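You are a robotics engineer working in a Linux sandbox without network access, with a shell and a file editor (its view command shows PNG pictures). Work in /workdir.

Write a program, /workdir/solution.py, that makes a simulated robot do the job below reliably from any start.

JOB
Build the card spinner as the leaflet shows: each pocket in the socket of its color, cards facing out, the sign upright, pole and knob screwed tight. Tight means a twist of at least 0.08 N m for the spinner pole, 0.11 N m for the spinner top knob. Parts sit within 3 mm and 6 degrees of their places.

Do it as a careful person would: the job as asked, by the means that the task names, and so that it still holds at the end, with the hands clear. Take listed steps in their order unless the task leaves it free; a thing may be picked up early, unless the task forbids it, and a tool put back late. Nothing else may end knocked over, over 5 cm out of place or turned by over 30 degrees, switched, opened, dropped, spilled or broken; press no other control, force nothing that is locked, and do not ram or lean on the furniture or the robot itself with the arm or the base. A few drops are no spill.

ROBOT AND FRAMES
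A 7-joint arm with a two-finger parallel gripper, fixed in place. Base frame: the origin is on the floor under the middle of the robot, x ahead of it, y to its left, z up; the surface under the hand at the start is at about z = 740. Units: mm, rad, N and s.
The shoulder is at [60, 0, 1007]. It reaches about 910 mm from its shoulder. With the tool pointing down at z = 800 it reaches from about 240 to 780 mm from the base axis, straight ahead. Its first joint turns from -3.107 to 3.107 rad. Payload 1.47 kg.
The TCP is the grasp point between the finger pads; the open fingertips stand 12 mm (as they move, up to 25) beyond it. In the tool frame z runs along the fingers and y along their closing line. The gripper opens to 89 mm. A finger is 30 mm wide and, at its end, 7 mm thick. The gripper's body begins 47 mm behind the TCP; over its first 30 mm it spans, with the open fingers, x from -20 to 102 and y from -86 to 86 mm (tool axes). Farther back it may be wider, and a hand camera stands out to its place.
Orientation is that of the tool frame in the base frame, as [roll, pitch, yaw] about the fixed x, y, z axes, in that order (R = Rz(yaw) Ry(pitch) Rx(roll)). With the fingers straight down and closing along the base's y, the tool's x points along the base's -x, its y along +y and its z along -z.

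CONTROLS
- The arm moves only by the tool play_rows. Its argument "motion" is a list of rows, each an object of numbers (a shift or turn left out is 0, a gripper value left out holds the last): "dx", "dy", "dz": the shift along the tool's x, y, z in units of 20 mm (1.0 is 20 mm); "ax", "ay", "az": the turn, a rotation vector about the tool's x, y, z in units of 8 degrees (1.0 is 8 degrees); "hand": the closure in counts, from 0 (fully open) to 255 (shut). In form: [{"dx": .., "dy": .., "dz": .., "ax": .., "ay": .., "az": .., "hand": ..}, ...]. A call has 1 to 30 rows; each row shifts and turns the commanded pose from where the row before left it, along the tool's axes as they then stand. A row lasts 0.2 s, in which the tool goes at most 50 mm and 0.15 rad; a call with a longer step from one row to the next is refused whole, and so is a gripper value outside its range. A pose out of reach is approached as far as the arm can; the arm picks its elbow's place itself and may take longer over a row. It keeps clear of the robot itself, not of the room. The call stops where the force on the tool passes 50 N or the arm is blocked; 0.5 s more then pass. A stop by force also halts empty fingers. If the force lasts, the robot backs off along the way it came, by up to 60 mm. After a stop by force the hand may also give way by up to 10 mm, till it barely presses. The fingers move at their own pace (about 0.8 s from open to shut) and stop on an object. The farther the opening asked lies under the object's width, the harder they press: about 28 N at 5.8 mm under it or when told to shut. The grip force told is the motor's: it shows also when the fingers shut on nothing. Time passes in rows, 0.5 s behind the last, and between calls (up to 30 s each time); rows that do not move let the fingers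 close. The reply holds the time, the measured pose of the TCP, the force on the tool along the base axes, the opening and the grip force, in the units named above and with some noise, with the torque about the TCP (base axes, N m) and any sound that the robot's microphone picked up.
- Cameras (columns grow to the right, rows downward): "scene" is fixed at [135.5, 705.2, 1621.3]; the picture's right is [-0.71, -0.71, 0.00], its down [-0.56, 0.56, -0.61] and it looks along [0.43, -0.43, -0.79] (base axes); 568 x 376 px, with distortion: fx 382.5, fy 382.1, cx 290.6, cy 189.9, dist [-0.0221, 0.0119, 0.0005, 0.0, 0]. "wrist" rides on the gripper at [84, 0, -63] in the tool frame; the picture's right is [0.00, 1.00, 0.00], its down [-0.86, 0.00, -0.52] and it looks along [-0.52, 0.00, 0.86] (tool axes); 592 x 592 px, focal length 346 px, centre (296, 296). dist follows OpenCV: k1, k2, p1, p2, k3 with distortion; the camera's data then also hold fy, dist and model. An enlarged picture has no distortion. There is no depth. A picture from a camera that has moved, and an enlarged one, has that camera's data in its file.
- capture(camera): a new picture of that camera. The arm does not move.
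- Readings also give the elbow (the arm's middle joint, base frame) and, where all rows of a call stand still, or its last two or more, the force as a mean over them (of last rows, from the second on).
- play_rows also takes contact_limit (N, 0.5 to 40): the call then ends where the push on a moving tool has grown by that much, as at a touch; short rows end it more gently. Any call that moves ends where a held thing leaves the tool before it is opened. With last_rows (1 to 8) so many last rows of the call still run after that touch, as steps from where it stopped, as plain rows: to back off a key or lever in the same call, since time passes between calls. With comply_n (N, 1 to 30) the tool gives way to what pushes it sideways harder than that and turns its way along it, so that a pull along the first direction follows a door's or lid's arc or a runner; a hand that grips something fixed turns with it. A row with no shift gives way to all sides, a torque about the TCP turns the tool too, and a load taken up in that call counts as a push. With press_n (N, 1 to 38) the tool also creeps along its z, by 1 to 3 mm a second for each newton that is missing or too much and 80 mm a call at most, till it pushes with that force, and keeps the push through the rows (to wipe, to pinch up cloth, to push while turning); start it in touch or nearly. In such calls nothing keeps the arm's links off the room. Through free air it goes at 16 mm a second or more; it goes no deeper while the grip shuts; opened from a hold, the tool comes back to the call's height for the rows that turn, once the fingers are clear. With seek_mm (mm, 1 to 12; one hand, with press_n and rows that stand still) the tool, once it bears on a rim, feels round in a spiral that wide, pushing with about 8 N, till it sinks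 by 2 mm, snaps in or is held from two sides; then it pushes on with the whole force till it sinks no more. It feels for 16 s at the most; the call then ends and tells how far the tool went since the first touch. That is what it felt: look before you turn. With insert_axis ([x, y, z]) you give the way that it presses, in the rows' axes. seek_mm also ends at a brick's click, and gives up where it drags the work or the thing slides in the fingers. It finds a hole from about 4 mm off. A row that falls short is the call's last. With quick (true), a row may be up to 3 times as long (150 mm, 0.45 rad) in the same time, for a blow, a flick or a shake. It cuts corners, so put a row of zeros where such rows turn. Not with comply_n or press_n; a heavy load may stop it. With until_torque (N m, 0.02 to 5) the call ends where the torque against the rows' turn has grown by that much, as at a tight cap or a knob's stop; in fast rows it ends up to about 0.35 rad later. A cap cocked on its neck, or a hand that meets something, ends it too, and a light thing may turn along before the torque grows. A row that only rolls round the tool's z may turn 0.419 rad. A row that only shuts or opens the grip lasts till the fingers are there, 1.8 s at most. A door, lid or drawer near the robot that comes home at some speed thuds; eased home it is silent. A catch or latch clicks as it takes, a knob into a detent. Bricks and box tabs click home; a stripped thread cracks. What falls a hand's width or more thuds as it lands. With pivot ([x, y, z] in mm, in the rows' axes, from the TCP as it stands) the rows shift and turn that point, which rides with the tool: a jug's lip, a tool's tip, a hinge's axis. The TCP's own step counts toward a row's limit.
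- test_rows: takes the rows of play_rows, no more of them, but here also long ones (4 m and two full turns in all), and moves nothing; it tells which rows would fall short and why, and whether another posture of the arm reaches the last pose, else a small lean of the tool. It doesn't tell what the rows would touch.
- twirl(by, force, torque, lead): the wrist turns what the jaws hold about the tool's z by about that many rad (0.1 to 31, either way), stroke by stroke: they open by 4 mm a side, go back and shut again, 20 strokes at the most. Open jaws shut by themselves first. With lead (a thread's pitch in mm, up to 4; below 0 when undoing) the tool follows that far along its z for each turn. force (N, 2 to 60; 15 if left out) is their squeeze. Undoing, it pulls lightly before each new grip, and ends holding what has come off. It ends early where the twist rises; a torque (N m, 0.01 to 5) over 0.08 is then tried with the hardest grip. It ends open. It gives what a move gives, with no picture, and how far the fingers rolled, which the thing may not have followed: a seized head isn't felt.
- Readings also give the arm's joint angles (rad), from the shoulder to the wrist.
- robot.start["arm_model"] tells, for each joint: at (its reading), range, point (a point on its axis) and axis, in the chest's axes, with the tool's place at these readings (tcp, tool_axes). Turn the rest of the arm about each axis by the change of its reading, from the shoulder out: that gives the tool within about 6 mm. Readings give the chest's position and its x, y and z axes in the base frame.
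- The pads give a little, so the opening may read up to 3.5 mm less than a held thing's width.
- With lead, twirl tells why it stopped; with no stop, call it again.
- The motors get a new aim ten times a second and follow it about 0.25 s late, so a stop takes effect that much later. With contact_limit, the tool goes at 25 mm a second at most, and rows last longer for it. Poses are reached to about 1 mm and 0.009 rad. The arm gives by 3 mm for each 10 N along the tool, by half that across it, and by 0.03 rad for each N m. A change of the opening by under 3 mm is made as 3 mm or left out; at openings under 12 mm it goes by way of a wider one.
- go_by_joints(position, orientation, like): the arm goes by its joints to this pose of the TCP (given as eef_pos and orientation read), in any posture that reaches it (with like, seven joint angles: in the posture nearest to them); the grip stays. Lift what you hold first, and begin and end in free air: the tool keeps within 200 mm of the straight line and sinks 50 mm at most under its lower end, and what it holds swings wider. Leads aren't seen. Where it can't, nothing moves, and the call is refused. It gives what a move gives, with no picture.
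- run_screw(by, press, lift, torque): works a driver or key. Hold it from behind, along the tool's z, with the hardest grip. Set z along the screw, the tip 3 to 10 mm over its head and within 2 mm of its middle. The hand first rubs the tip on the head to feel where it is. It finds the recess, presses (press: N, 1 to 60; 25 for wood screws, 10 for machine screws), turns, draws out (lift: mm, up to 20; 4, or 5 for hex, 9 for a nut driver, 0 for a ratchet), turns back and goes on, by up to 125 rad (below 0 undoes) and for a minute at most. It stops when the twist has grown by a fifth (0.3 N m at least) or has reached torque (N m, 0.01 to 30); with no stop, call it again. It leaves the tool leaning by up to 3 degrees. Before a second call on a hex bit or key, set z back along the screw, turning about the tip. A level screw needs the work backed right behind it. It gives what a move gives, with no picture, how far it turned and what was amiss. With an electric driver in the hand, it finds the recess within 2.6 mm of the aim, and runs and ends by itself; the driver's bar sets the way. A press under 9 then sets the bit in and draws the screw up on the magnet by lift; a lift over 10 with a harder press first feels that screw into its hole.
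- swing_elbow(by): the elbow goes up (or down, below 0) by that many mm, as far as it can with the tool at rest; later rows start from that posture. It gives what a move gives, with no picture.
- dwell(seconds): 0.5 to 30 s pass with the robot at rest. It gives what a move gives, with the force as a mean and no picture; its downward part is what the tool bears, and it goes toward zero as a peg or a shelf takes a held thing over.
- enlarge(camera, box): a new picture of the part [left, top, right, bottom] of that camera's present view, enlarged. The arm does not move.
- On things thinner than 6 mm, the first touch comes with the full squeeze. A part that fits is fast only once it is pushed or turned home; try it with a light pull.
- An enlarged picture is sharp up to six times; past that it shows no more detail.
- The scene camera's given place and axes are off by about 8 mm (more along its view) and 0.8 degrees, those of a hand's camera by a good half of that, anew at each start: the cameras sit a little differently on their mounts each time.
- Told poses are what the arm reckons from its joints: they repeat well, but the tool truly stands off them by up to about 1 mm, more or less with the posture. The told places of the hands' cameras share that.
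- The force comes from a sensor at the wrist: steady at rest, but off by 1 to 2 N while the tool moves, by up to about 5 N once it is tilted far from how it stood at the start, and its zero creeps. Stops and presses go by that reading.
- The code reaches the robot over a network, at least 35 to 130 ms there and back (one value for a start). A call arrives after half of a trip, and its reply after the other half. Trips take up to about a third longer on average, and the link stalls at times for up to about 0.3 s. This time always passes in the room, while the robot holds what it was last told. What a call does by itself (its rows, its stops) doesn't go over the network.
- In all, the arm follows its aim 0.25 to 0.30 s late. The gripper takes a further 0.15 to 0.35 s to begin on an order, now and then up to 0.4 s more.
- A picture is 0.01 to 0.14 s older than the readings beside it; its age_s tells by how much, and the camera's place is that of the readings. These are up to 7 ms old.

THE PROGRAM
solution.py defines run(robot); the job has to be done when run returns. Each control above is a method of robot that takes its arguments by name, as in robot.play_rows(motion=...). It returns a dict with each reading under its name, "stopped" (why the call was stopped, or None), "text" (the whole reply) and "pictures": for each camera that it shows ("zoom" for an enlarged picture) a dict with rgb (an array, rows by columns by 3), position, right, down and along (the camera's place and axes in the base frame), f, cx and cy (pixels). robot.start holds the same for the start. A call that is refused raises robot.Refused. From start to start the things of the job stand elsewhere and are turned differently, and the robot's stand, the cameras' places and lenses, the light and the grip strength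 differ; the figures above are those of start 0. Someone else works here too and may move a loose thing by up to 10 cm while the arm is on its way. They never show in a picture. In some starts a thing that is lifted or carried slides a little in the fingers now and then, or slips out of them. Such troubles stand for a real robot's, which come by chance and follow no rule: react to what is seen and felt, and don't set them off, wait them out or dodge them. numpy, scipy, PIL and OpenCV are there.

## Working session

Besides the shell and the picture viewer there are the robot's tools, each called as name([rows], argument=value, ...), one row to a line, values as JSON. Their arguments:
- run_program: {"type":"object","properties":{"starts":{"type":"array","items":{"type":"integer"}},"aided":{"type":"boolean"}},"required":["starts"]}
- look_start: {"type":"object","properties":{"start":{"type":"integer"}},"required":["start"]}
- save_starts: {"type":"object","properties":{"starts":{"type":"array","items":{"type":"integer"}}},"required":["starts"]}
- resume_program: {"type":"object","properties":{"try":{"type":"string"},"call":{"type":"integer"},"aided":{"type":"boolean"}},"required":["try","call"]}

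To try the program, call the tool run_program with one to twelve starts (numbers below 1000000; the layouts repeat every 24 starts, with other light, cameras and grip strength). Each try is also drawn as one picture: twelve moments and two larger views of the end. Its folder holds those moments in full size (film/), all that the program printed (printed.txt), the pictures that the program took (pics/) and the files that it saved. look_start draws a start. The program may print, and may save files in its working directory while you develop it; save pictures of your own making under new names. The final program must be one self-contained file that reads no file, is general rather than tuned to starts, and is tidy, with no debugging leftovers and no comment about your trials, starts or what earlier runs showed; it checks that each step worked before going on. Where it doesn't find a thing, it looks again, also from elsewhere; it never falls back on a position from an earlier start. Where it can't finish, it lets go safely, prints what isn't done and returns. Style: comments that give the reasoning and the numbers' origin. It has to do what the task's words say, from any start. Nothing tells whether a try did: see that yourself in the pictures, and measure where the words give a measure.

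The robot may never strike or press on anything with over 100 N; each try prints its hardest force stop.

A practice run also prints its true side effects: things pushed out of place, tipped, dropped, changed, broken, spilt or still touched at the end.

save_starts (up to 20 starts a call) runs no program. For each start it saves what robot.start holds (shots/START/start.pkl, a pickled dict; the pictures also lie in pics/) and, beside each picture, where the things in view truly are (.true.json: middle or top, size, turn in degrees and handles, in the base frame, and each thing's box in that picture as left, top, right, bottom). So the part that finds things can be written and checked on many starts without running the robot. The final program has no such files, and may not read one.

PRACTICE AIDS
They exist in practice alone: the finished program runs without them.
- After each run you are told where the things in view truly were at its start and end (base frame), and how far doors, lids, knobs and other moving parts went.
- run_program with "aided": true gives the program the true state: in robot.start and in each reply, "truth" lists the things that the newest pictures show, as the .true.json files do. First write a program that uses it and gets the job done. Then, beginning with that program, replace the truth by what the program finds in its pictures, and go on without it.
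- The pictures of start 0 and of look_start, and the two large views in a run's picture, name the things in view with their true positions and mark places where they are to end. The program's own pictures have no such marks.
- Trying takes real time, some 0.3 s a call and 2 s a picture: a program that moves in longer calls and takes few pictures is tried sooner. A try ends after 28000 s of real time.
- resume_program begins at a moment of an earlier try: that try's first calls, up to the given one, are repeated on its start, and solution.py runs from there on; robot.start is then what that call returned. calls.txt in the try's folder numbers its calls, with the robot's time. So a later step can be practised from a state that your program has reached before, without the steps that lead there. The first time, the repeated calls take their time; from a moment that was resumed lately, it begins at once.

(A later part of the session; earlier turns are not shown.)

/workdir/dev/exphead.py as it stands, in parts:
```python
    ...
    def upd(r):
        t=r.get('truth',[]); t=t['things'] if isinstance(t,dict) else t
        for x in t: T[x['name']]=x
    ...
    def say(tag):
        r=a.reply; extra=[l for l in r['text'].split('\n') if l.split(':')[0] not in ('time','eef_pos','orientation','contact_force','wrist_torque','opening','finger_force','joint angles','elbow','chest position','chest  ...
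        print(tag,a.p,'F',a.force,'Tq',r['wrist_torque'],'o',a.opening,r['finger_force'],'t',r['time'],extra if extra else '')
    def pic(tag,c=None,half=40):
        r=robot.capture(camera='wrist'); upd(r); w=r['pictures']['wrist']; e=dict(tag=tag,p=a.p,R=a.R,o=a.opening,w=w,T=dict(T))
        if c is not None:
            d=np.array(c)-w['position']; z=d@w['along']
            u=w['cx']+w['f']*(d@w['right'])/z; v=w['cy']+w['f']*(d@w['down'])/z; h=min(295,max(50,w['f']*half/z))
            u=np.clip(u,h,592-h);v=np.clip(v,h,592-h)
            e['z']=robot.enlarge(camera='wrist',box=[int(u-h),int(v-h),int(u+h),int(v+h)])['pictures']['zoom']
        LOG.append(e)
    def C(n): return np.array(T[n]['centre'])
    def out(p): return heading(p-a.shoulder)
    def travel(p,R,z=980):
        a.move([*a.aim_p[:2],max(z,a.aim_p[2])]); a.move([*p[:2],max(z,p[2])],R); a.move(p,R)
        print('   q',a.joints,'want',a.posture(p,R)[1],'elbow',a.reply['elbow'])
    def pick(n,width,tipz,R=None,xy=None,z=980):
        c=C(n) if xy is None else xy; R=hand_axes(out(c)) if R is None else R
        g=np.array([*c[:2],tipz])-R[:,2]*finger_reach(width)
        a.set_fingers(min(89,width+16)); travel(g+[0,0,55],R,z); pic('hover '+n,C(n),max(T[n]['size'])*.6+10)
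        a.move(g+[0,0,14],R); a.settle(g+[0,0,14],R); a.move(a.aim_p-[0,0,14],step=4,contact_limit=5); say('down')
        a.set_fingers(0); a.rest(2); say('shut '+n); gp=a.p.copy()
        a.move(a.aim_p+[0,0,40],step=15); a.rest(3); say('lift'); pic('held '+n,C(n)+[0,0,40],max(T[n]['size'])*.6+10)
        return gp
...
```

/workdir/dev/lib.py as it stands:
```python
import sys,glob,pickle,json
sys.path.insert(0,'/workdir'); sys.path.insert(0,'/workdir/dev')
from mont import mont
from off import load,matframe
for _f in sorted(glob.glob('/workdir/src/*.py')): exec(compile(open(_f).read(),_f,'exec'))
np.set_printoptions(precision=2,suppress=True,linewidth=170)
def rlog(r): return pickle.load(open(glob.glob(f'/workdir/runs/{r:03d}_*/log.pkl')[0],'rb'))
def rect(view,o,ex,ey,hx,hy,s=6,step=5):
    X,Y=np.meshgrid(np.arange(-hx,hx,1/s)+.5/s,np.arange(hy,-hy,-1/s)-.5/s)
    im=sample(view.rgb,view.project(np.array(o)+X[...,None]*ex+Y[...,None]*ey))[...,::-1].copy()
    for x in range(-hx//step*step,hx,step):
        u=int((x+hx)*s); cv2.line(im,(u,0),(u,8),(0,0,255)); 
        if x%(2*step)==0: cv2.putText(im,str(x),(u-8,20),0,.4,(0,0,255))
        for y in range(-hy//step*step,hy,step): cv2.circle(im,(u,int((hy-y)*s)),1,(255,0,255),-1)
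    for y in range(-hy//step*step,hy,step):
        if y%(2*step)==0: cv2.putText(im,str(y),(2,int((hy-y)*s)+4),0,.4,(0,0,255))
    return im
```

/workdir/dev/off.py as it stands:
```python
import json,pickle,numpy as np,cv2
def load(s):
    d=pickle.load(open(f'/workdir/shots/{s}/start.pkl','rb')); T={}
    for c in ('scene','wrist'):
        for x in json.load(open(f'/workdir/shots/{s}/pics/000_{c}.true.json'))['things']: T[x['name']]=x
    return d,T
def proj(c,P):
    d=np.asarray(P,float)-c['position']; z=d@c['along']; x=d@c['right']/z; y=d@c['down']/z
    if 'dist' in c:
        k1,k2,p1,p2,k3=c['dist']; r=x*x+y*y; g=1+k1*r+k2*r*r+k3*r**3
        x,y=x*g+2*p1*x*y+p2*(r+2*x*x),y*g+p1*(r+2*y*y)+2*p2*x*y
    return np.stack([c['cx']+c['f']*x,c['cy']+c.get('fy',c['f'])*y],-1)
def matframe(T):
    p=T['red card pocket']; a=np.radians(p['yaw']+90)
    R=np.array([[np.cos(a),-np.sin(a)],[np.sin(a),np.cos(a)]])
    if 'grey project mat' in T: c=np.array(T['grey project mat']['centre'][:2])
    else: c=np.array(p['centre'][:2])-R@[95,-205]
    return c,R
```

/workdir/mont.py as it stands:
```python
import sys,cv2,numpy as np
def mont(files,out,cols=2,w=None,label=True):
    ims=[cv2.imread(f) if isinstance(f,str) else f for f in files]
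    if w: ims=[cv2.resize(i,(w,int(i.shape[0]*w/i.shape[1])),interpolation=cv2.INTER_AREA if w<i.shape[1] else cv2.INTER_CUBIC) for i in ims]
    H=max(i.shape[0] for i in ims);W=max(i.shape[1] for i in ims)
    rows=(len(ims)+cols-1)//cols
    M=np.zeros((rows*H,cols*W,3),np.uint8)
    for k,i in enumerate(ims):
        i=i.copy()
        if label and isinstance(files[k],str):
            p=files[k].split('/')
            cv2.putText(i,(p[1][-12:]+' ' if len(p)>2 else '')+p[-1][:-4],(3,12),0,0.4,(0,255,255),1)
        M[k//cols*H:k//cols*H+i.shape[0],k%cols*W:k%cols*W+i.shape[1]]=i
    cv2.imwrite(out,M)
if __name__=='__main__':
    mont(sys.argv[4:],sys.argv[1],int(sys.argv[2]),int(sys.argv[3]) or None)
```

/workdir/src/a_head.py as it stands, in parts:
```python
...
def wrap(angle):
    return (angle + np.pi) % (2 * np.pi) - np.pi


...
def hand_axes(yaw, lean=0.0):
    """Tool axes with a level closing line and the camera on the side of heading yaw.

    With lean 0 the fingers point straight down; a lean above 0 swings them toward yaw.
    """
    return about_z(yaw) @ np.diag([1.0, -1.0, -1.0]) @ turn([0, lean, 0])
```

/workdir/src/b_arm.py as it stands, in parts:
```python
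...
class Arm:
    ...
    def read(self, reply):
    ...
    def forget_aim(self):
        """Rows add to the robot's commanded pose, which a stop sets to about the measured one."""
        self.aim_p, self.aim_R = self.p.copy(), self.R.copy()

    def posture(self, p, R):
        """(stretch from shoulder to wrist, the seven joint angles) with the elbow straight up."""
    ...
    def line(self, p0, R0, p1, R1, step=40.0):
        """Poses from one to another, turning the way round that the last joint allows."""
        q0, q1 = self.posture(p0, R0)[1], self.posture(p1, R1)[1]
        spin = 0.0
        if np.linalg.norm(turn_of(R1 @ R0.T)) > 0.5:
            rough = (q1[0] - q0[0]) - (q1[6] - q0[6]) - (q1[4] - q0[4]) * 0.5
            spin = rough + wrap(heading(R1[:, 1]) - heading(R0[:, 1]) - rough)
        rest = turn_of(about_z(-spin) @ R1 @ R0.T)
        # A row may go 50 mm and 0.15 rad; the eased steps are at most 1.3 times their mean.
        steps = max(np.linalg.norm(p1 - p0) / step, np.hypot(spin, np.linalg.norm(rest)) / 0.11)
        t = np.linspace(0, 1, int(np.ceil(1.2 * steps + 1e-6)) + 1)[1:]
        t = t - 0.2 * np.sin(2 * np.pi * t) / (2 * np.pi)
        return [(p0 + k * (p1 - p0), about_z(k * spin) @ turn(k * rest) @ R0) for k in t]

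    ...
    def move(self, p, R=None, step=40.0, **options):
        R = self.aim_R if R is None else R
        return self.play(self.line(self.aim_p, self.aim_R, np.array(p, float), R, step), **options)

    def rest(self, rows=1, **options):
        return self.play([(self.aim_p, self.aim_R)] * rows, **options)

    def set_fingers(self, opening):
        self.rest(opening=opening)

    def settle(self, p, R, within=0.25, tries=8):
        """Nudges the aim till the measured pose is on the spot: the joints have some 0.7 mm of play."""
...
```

View /workdir/tmp/a.png

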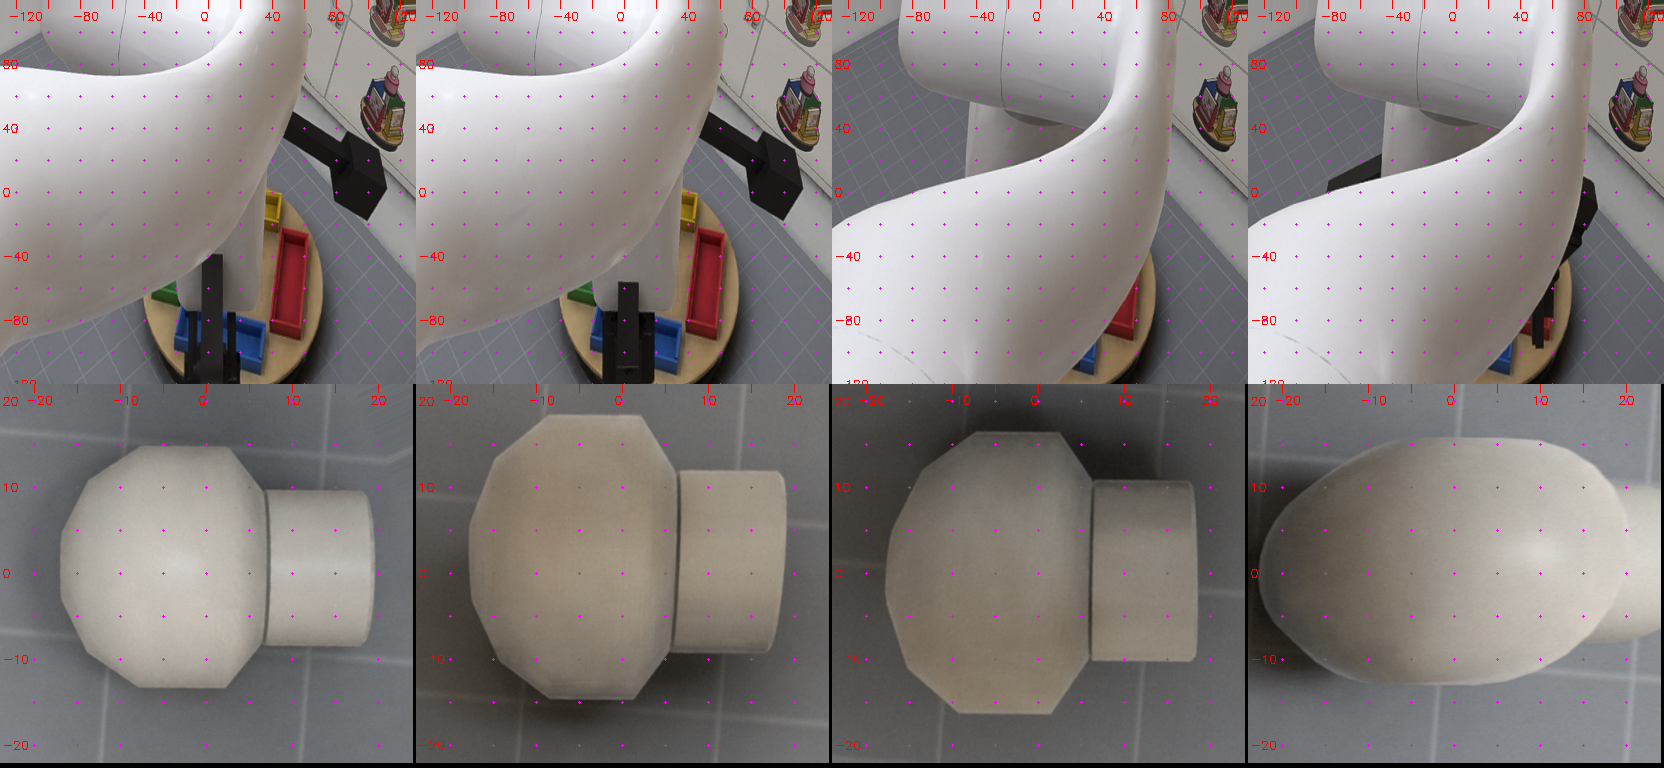

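```bash
cd /workdir; python3 - <<'E'
s=open('/workdir/src/b_arm.py').read()
s=s.replace("""        spin = 0.0
""","""        q0[6] = self.joints[6] + wrap(q0[6] - self.joints[6])
        spin = 0.0
""")
open('/workdir/src/b_arm.py','w').write(s)
E
cat > dev/exp3.py <<'E'
    def reset():
        q=a.posture(a.p,a.R)[1]; q0=a.joints
        a.read(robot.go_by_joints(position=a.p.tolist(),orientation=Rotation.from_matrix(a.R).as_euler('xyz').tolist(),like=q.tolist())); a.forget_aim(); print('reset',q0,'->',a.joints,a.reply['time'])
    reset()
    F=np.array([571,159,783.]); ty=np.radians(39)
    T.setdefault('green card pocket',dict(centre=[604,-170,791],size=[68,20,84])); T.setdefault('blue card pocket',dict(centre=[495,-114,791],size=[68,20,84])); T.setdefault('red card pocket',dict(centre=[605,-55,791],size=[68,20,84])); T.setdefault('sign drum',dict(centre=[535,-232,766],size=[48,48,34])); T.setdefault('sign plate',dict(centre=[362,332,753],size=[56,56,9])); T.setdefault('yellow card pocket',dict(centre=[496,1,791],size=[68,20,84]))
    for n,k in (('yellow',0),('blue',2),('red',3),('green',1)):
        n+=' card pocket'; c=C(n); R=hand_axes(np.pi)
        g=pick(n,68,808,R,c+[-2,0,0],z=1000); ang=ty+k*np.pi/2; e=np.array([np.cos(ang),np.sin(ang),0]); R=hand_axes(ang)
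        p=F+e*54.5; p[2]=g[2]+33
        a.move([*a.aim_p[:2],1020]); a.move([*p[:2],1020],R); a.move(p+[0,0,45]); print(a.joints); pic('above '+n,p-[0,0,60],70)
        a.move(p+[0,0,20]); a.settle(p+[0,0,20],R); a.move(a.aim_p-[0,0,26],step=4,contact_limit=5); say('pocket down, want %.1f'%p[2])
        a.set_fingers(80); a.move(a.aim_p+[0,0,60]); pic('placed '+n,[*p[:2],830],70); print(T[n],T['spinner turntable']['yaw'])
        a.move([*a.aim_p[:2],1020])
    RF=hand_axes(out(F))
    def ins(n,g,dz,width):
        p=np.array([*F[:2],g[2]+187]); travel(p+[0,0,30],RF,1000); pic('above '+n,[*F[:2],925],45); a.move(p); a.settle(p,RF)
        a.move([*a.aim_p[:2],g[2]+dz],step=4,contact_limit=4); say('touch, rise %.1f'%(a.p[2]-g[2]))
        a.set_fingers(width+10); a.move(a.aim_p+[0,0,70]); pic('placed '+n,[*F[:2],900],50); print(T[n])
    g=pick('sign plate',56,750.5,z=1000); ins('sign plate',g,120,56)
    g=pick('sign drum',48,762,z=1000); ins('sign drum',g,120,48)
    K=C('spinner top knob'); ky=np.radians(T['spinner top knob']['yaw']); neck=np.array([np.cos(ky),np.sin(ky),0]); head=K-neck*3.3
    R=hand_axes(ky+np.pi,-0.7); print('reach',a.posture(head-R[:,2]*16,R)); p=head-R[:,2]*18
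    a.set_fingers(44); travel(p+[0,0,60],R,1020); pic('hover knob',K,30); a.move(p+[0,0,10]); a.move(p,step=4,contact_limit=4); say('down'); a.set_fingers(0); a.rest(2); say('shut'); g=a.p
    a.move(p+[0,0,60]); pic('held knob',head+[0,0,60],30)
    R2=hand_axes(ky+np.pi,-0.7+np.pi/2); h2=np.array([470,330,749+21.]); p2=h2-R2[:,2]*18; print(a.posture(p2,R2))
    a.move([400,330,880]); a.move(p2+[0,0,60],R2); print(a.joints); pic('held knob',h2+[0,0,60],30); a.move(p2+[0,0,8]); a.move(p2-[0,0,4],step=3,contact_limit=2); say('stand %.1f'%p2[2])
    a.set_fingers(40); a.move(a.aim_p+[0,0,60]); pic('stood',h2,30); print(T['spinner top knob'])
    g=pick('spinner top knob',28,758,z=900)
    p=np.array([*F[:2],g[2]+187]); travel(p+[0,0,30],RF,1000); pic('above knob',[*F[:2],935],45); a.move(p); a.settle(p,RF)
    a.move([*a.aim_p[:2],g[2]+160],step=4,contact_limit=4); say('touch, rise %.1f'%(a.p[2]-g[2]))
    for tq in (.15,.15,.15,.2,.3,.45,.7):
        a.read(robot.twirl(by=20,force=15,torque=tq,lead=1.25)); a.forget_aim(); say('twirl %.2f'%tq)
        upd(robot.capture(camera='wrist')); upd(robot.capture(camera='scene')); print([(n,T[n]['yaw'],T[n]['foot_top_z']) for n in ('spinner top knob','spinner pole','spinner foot','sign drum')])
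    a.set_fingers(50); a.move(a.aim_p+[0,0,70]); pic('end',[*F[:2],900],100)
E
cat src/a_head.py src/b_arm.py src/c_view.py dev/exphead.py dev/exp3.py > solution.py; tail -2 runs/007_start15/calls.txt
```

```text
251 424.7 s enlarge
252 426.5 s play_rows
```

resume_program(try="runs/006_start15", call=198, aided=true)

```text
start 15: the program ran to its end; ended at 890 s after 306 calls; force stops 0; side effects: none; picture: runs/008_start15/film.png
truly, at the start (base frame, mm): spinner foot middle [571.0, 159.0, 783.0], turned -77.0 degrees; bearing ring middle [412.0, 539.0, 754.0], turned 138.0 degrees; spinner turntable middle [554.0, 441.0, 758.0], turned 80.0 degrees; brass collar middle [395.0, 118.0, 754.0], turned 143.0 degrees; red card pocket middle [605.0, -55.0, 791.0], turned -90.0 degrees; yellow card pocket middle [496.0, 1.0, 791.0], turned -90.0 degrees; green card pocket middle [604.0, -170.0, 791.0], turned -90.0 degrees; blue card pocket middle [495.0, -114.0, 791.0], turned -90.0 degrees; sign plate middle [362.0, 332.0, 753.0], turned -129.0 degrees; sign drum middle [535.0, -232.0, 766.0], turned 79.0 degrees; spinner pole middle [399.0, -173.0, 824.0], turned -90.0 degrees; spinner top knob middle [375.0, 192.0, 763.0], turned -176.0 degrees; grey project mat middle [512.0, 151.0, 744.0], turned -90.0 degrees
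truly, at the end (base frame, mm): spinner foot middle [571.0, 159.0, 783.0], turned -77.0 degrees; spinner turntable middle [571.0, 159.0, 786.0], turned 40.0 degrees; brass collar middle [570.0, 160.0, 801.0], turned 131.0 degrees; red card pocket middle [605.0, 117.0, 824.0], turned 40.0 degrees; yellow card pocket middle [550.0, 2.0, 759.0], turned -90.0 degrees; green card pocket middle [536.0, 201.0, 824.0], turned -140.0 degrees; blue card pocket middle [529.0, 124.0, 824.0], turned -50.0 degrees; sign plate middle [571.0, 159.0, 882.0], turned -158.0 degrees; sign drum middle [570.0, 159.0, 904.0], turned 132.0 degrees; spinner pole middle [571.0, 159.0, 869.0], turned -49.0 degrees; spinner top knob middle [571.0, 159.0, 939.0], turned 125.0 degrees; grey project mat middle [512.0, 151.0, 744.0], turned -90.0 degrees; card spinner leaflet middle [883.0, 147.0, 873.0], turned -89.0 degrees
', 'strokes: 7']
[('spinner top knob', 126.0, [925.0, 960.0]), ('spinner pole', -50.0, [806.0, 931.0]), ('spinner foot', -77.0, [749.0, 817.0]), ('sign drum', 131.0, [887.0, 921.0])]
twirl 0.15 [570.  159.1 955.8] F [ 0.6 -0.2  0. ] Tq [0.02, 0.1, 0.02] o 40.9 0.1 t 783.2 ['mean force: [0.64, 0.04, 0.03]', 'fingers rolled: 15.359', 'strokes: 6']
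[('spinner top knob', -34.0, [922.0, 957.0]), ('spinner pole', -50.0, [806.0, 931.0]), ('spinner foot', -77.0, [749.0, 817.0]), ('sign drum', 131.0, [887.0, 921.0])]
twirl 0.15 [569.6 158.9 955.3] F [ 0.7 -0.1  0. ] Tq [0.01, 0.12, 0.02] o 40.9 0.2 t 816.9 ['mean force: [0.66, -0.06, 0.09]', 'fingers rolled: 3.194', 'strokes: 4', 'stopped: the twist at the wrist rose to the torque asked for']
[('spinner top knob', 124.0, [921.0, 956.0]), ('spinner pole', -50.0, [806.0, 931.0]), ('spinner foot', -77.0, [749.0, 817.0]), ('sign drum', 131.0, [887.0, 921.0])]
twirl 0.20 [569.6 158.9 955.4] F [ 0.8 -0.2 -0.2] Tq [0.01, 0.13, 0.03] o 40.0 0.0 t 829.1 ['mean force: [0.67, -0.06, -0.15]', 'fingers rolled: 0.017', 'strokes: 2', 'stopped: the twist at the wrist rose to the torque asked for']
[('spinner top knob', 126.0, [921.0, 956.0]), ('spinner pole', -48.0, [806.0, 931.0]), ('spinner foot', -77.0, [749.0, 817.0]), ('sign drum', 133.0, [887.0, 921.0])]
twirl 0.30 [569.5 159.  955.4] F [ 0.6 -0.1 -0.1] Tq [0.0, 0.1, 0.03] o 40.9 0.1 t 842.6 ['mean force: [0.61, 0.05, -0.11]', 'fingers rolled: 0.332', 'strokes: 2', 'stopped: the twist at the wrist rose to the torque asked for']
[('spinner top knob', 126.0, [921.0, 956.0]), ('spinner pole', -48.0, [806.0, 931.0]), ('spinner foot', -77.0, [749.0, 817.0]), ('sign drum', 133.0, [887.0, 921.0])]
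twirl 0.45 [569.8 159.1 955.4] F [ 0.5  0.2 -0.1] Tq [-0.04, 0.08, 0.03] o 40.0 0.2 t 857.2 ['mean force: [0.43, 0.16, -0.14]', 'fingers rolled: 0.489', 'strokes: 2', 'stopped: the twist at the wrist rose to the torque asked for']
[('spinner top knob', 128.0, [921.0, 956.0]), ('spinner pole', -46.0, [806.0, 931.0]), ('spinner foot', -77.0, [749.0, 817.0]), ('sign drum', 135.0, [887.0, 921.0])]
twirl 0.70 [570.8 158.7 955.7] F [ 0.5  0.1 -0.3] Tq [-0.04, 0.09, 0.04] o 41.2 0.1 t 887.1 ['mean force: [0.5, 0.14, -0.29]', 'fingers rolled: 1.623', 'strokes: 4', 'stopped: it turns too hard, or the strokes slip, at about 0.49 N m']
[('spinner top knob', 125.0, [921.0, 956.0]), ('spinner pole', -49.0, [806.0, 931.0]), ('spinner foot', -77.0, [749.0, 817.0]), ('sign drum', 132.0, [887.0, 921.0])]
```

```bash
cd /workdir; cat > pp.sh <<'E'
#!/bin/bash
sed 's/stopped in row [0-9]*: the force on the tool changed.*got/CONTACT/; s/; the commanded pose is now the measured one//' $1/printed.txt | cut -c1-${2:-250}
E
chmod +x pp.sh; ./pp.sh runs/008_start15 | grep -v -E "^(   q|down|lift)"
```

```text
reset [ 0.17  0.18  0.14  1.78 -0.03  1.15 -0.09] -> [ 0.27  0.18  0.03  1.78 -0.01  1.15 -0.11] 347.3
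shut yellow card pocket [494.3   1.1 826.9] F [ 0.2 -0.4 -0.1] Tq [0.05, -0.02, -0.01] o 67.9 27.4 t 365.9 ['mean force: [0.09, -0.47, -0.16]']
[ 1.18  0.8  -1.17  1.58  0.76  1.28 -0.79]
pocket down, want 859.9 [613.2 192.8 853.8] F [ 0.1 -0.2  0. ] Tq [0.03, 0.03, 0.01] o 0.0 22.8 t 387.3 
{'name': 'yellow card pocket', 'centre': [550.0, 2.0, 759.0], 'size': [68.0, 20.0, 84.0], 'yaw': -90.0, 'tilt': 90, 'foot_top_z': [749.0, 769.0]} 39.0
shut blue card pocket [ 492.7 -114.1  827.3] F [-0.1 -0.5  0.2] Tq [0.06, 0.01, 0.0] o 67.9 27.5 t 416.9 ['mean force: [0.0, -0.42, 0.19]']
[ 1.5   1.26 -1.77  1.98  1.2   1.62  1.94]
pocket down, want 860.3 [528.  124.5 859.6] F [-0.3 -0.6  0.9] Tq [0.06, 0.0, 0.01] o 67.9 27.9 t 434.4 ["CONTACT"]
{'name': 'blue card pocket', 'centre': [529.0, 126.0, 824.0], 'size': [68.0, 20.0, 84.0], 'yaw': -51.0, 'tilt': 0, 'foot_top_z': [782.0, 866.0]} 39.0
shut red card pocket [602.9 -55.4 827.1] F [ 0.1 -0.2  0.1] Tq [0.01, 0.04, 0.0] o 67.9 27.9 t 456.0 ['mean force: [0.13, -0.25, 0.19]']
[ 1.24  1.   -1.48  1.7   1.01  1.42  0.5 ]
pocket down, want 860.1 [605.6 116.6 859.4] F [-0.4 -0.5  0.9] Tq [0.07, 0.0, 0.02] o 67.9 27.5 t 476.8 ["CONTACT"]
{'name': 'red card pocket', 'centre': [605.0, 117.0, 824.0], 'size': [68.0, 20.0, 84.0], 'yaw': 39.0, 'tilt': 1, 'foot_top_z': [781.0, 866.0]} 39.0
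shut green card pocket [ 602.3 -169.8  827.9] F [ 0.  -0.7  0.5] Tq [0.07, 0.02, 0.01] o 67.9 28.4 t 497.8 ['mean force: [0.0, -0.59, 0.39]']
[ 1.38  0.44 -1.1   1.93  0.46  1.06 -2.17]
pocket down, want 860.9 [536.4 202.2 860.4] F [ 0.1 -0.7  1.8] Tq [0.04, 0.07, 0.01] o 67.9 27.5 t 521.7 ["CONTACT"]
{'name': 'green card pocket', 'centre': [538.0, 202.0, 824.0], 'size': [68.0, 20.0, 84.0], 'yaw': -141.0, 'tilt': 0, 'foot_top_z': [782.0, 866.0]} 39.0
shut sign plate [361.  332.3 772.4] F [ 0.3 -0.7  0.2] Tq [0.08, 0.06, 0.01] o 56.1 27.9 t 546.2 ['mean force: [0.29, -0.64, 0.15]']
touch, rise 129.0 [570.5 158.6 901.4] F [-0.1 -0.5  0.6] Tq [0.04, 0.04, 0.01] o 56.1 27.2 t 566.1 ["CONTACT"]
{'name': 'sign plate', 'centre': [571.0, 159.0, 882.0], 'size': [56.0, 56.0, 9.0], 'yaw': -159.0, 'tilt': 0, 'foot_top_z': [878.0, 887.0]}
shut sign drum [ 534.8 -231.6  785.7] F [-0.3 -0.7 -0.1] Tq [0.07, 0.02, 0.01] o 45.0 27.6 t 582.5 ['mean force: [-0.19, -0.73, -0.2]']
touch, rise 137.9 [571.3 158.7 923.6] F [ 0.  -0.8  0.2] Tq [0.08, 0.04, 0.02] o 44.3 28.4 t 602.6 ["CONTACT"]
{'name': 'sign drum', 'centre': [570.0, 159.0, 904.0], 'size': [48.0, 48.0, 34.0], 'yaw': 131.0, 'tilt': 0, 'foot_top_z': [887.0, 921.0]}
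reach (np.float64(469.093484561126), array([0.4 , 0.54, 0.  , 1.93, 0.22, 1.35, 0.21]))
shut [388.5 200.3 790.4] F [-1.7  1.4  3. ] Tq [0.07, -0.37, 0.23] o 26.0 28.1 t 617.2 ['mean force: [-1.65, 1.5, 2.98]']
(np.float64(375.0144730861369), array([ 0.83,  0.36,  0.  ,  2.32, -1.95,  0.61,  2.57]))
[ 1.47  0.26 -0.69  2.35 -1.71  0.41  2.37]
stand 781.6 [456.2 328.1 782.9] F [ 0.  -0.6  0.4] Tq [0.01, 0.05, 0.05] o 26.0 27.8 t 628.1 ["CONTACT"]
{'name': 'spinner top knob', 'centre': [482.0, 331.0, 766.0], 'size': [28.0, 28.0, 35.0], 'yaw': 150.0, 'tilt': 0, 'foot_top_z': [749.0, 784.0]}
shut spinner top knob [481.3 330.8 782.7] F [ 0.3 -0.3 -0.1] Tq [0.05, 0.07, 0.01] o 27.6 27.9 t 643.0 ['mean force: [0.41, -0.35, -0.08]']
touch, rise 180.1 [570.7 158.8 962.8] F [ 0.1 -0.1  0.3] Tq [0.03, 0.05, 0.03] o 27.3 28.0 t 656.7 ["CONTACT"]
twirl 0.15 [570.7 158.9 958.8] F [ 0.2 -0.1  0.2] Tq [0.01, 0.03, 0.02] o 40.9 0.1 t 721.5 ['mean force: [0.34, -0.18, 0.04]', 'fingers rolled: 19.024', 'strokes: 7']
[('spinner top knob', 126.0, [925.0, 960.0]), ('spinner pole', -50.0, [806.0, 931.0]), ('spinner foot', -77.0, [749.0, 817.0]), ('sign drum', 131.0, [887.0, 921.0])]
twirl 0.15 [570.  159.1 955.8] F [ 0.6 -0.2  0. ] Tq [0.02, 0.1, 0.02] o 40.9 0.1 t 783.2 ['mean force: [0.64, 0.04, 0.03]', 'fingers rolled: 15.359', 'strokes: 6']
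[('spinner top knob', -34.0, [922.0, 957.0]), ('spinner pole', -50.0, [806.0, 931.0]), ('spinner foot', -77.0, [749.0, 817.0]), ('sign drum', 131.0, [887.0, 921.0])]
twirl 0.15 [569.6 158.9 955.3] F [ 0.7 -0.1  0. ] Tq [0.01, 0.12, 0.02] o 40.9 0.2 t 816.9 ['mean force: [0.66, -0.06, 0.09]', 'fingers rolled: 3.194', 'strokes: 4', 'stopped: the twist at the wrist rose to the torque asked for']
[('spinner top knob', 124.0, [921.0, 956.0]), ('spinner pole', -50.0, [806.0, 931.0]), ('spinner foot', -77.0, [749.0, 817.0]), ('sign drum', 131.0, [887.0, 921.0])]
twirl 0.20 [569.6 158.9 955.4] F [ 0.8 -0.2 -0.2] Tq [0.01, 0.13, 0.03] o 40.0 0.0 t 829.1 ['mean force: [0.67, -0.06, -0.15]', 'fingers rolled: 0.017', 'strokes: 2', 'stopped: the twist at the wrist rose to the torque asked for']
[('spinner top knob', 126.0, [921.0, 956.0]), ('spinner pole', -48.0, [806.0, 931.0]), ('spinner foot', -77.0, [749.0, 817.0]), ('sign drum', 133.0, [887.0, 921.0])]
twirl 0.30 [569.5 159.  955.4] F [ 0.6 -0.1 -0.1] Tq [0.0, 0.1, 0.03] o 40.9 0.1 t 842.6 ['mean force: [0.61, 0.05, -0.11]', 'fingers rolled: 0.332', 'strokes: 2', 'stopped: the twist at the wrist rose to the torque asked for']
[('spinner top knob', 126.0, [921.0, 956.0]), ('spinner pole', -48.0, [806.0, 931.0]), ('spinner foot', -77.0, [749.0, 817.0]), ('sign drum', 133.0, [887.0, 921.0])]
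twirl 0.45 [569.8 159.1 955.4] F [ 0.5  0.2 -0.1] Tq [-0.04, 0.08, 0.03] o 40.0 0.2 t 857.2 ['mean force: [0.43, 0.16, -0.14]', 'fingers rolled: 0.489', 'strokes: 2', 'stopped: the twist at the wrist rose to the torque asked for']
[('spinner top knob', 128.0, [921.0, 956.0]), ('spinner pole', -46.0, [806.0, 931.0]), ('spinner foot', -77.0, [749.0, 817.0]), ('sign drum', 135.0, [887.0, 921.0])]
twirl 0.70 [570.8 158.7 955.7] F [ 0.5  0.1 -0.3] Tq [-0.04, 0.09, 0.04] o 41.2 0.1 t 887.1 ['mean force: [0.5, 0.14, -0.29]', 'fingers rolled: 1.623', 'strokes: 4', 'stopped: it turns too hard, or the strokes slip, at about 0.49 N m']
[('spinner top knob', 125.0, [921.0, 956.0]), ('spinner pole', -49.0, [806.0, 931.0]), ('spinner foot', -77.0, [749.0, 817.0]), ('sign drum', 132.0, [887.0, 921.0])]
```

```bash
cd /workdir; ./pp.sh runs/008_start15 | sed -n '2,7p'; ./pp.sh runs/008_start15 | grep -A4 "^reach"; cat > dev/t3.py <<'E'
from lib import *
L=rlog(8)
for i,l in enumerate(L): print(i,l['tag'],l['p'],l['o'], l['T']['spinner top knob']['centre'] if 'knob' in l['tag'] else '')
ids=[0,1,2,5,6,7]+[i for i,l in enumerate(L) if 'knob' in l['tag'] or l['tag'] in ('stood','end') or 'drum' in l['tag']]
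mont([L[i]['z']['rgb'][...,::-1].copy() for i in ids],'/workdir/tmp/a.png',6,280)
E
cd dev; python3 t3.py
```

```text
   q [ 1.46 -0.07 -1.45  2.31 -0.1   0.84 -3.06] want [ 0.   -0.01  0.    2.31 -0.    0.84 -3.14] elbow [110.0, -21.0, 1299.9]
down [494.4   1.2 826.5] F [-0.1 -0.3 -0.1] Tq [0.05, 0.0, 0.0] o 84.0 0.1 t 363.0 
shut yellow card pocket [494.3   1.1 826.9] F [ 0.2 -0.4 -0.1] Tq [0.05, -0.02, -0.01] o 67.9 27.4 t 365.9 ['mean force: [0.09, -0.47, -0.16]']
lift [494.1   1.5 866.9] F [ 0.  -0.3  0. ] Tq [0.04, 0.02, 0.0] o 0.0 22.5 t 368.5 ['mean force: [-0.03, -0.32, -0.13]']
[ 1.18  0.8  -1.17  1.58  0.76  1.28 -0.79]
pocket down, want 859.9 [613.2 192.8 853.8] F [ 0.1 -0.2  0. ] Tq [0.03, 0.03, 0.01] o 0.0 22.8 t 387.3 
reach (np.float64(469.093484561126), array([0.4 , 0.54, 0.  , 1.93, 0.22, 1.35, 0.21]))
   q [ 1.22  0.68 -0.98  1.87  0.59  1.67 -0.11] want [0.4  0.42 0.   1.91 0.21 1.49 0.24] elbow [171.0, 178.8, 1216.7]
down [388.6 200.2 790.7] F [-1.7  2.   1.7] Tq [0.02, -0.19, 0.27] o 43.7 0.1 t 614.8 ["CONTACT"]
shut [388.5 200.3 790.4] F [-1.7  1.4  3. ] Tq [0.07, -0.37, 0.23] o 26.0 28.1 t 617.2 ['mean force: [-1.65, 1.5, 2.98]']
(np.float64(375.0144730861369), array([ 0.83,  0.36,  0.  ,  2.32, -1.95,  0.61,  2.57]))
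0 hover yellow card pocket [492.9   0.9 882.5] 84.0 
1 held yellow card pocket [494.1   1.5 866.9] 0.0 
2 above yellow card pocket [613.9 193.2 905.1] 0.0 
3 placed yellow card pocket [613.7 193.1 914.4] 80.3 
4 hover blue card pocket [ 493.1 -114.6  881.8] 84.3 
5 held blue card pocket [ 492.8 -114.2  866.4] 67.9 
6 above blue card pocket [528.4 124.9 904.7] 67.9 
7 placed blue card pocket [527.6 124.5 919. ] 80.0 
8 hover red card pocket [604.  -55.2 882.8] 84.0 
9 held red card pocket [602.8 -55.2 867.1] 67.9 
10 above red card pocket [605.7 117.1 904.2] 67.9 
11 placed red card pocket [604.9 116.4 919. ] 80.0 
12 hover green card pocket [ 600.5 -170.3  881.6] 84.0 
13 held green card pocket [ 601.5 -169.6  867.9] 67.9 
14 above green card pocket [537.6 201.7 906.1] 67.9 
15 placed green card pocket [536.4 200.8 919.6] 80.0 
16 hover sign plate [362.4 331.9 828.6] 71.9 
17 held sign plate [361.1 331.5 812.1] 56.1 
18 above sign plate [571.3 156.8 988.3] 56.1 
19 placed sign plate [570.1 158.5 971.7] 66.0 
20 hover sign drum [ 535.1 -232.6  840.5] 62.9 
21 held sign drum [ 534.7 -231.6  825.1] 45.0 
22 above sign drum [ 569.8  158.9 1001.8] 45.0 
23 placed sign drum [571.3 159.6 993.5] 57.7 
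24 hover knob [389.8 193.2 838.3] 43.7 [375.0, 192.0, 763.0]
25 held knob [389.5 193.8 835.5] 26.0 [375.0, 193.0, 808.0]
26 held knob [457.5 327.9 838.1] 26.0 [484.0, 331.0, 822.0]
27 stood [455.5 327.7 842.8] 39.7 
28 hover spinner top knob [481.9 331.  838.6] 44.0 [482.0, 331.0, 766.0]
29 held spinner top knob [481.2 330.8 822.9] 27.6 [482.0, 331.0, 807.0]
30 above knob [569.9 158.5 998.9] 27.3 [570.0, 159.0, 983.0]
31 end [ 570.5  158.6 1025.4] 50.5 
```

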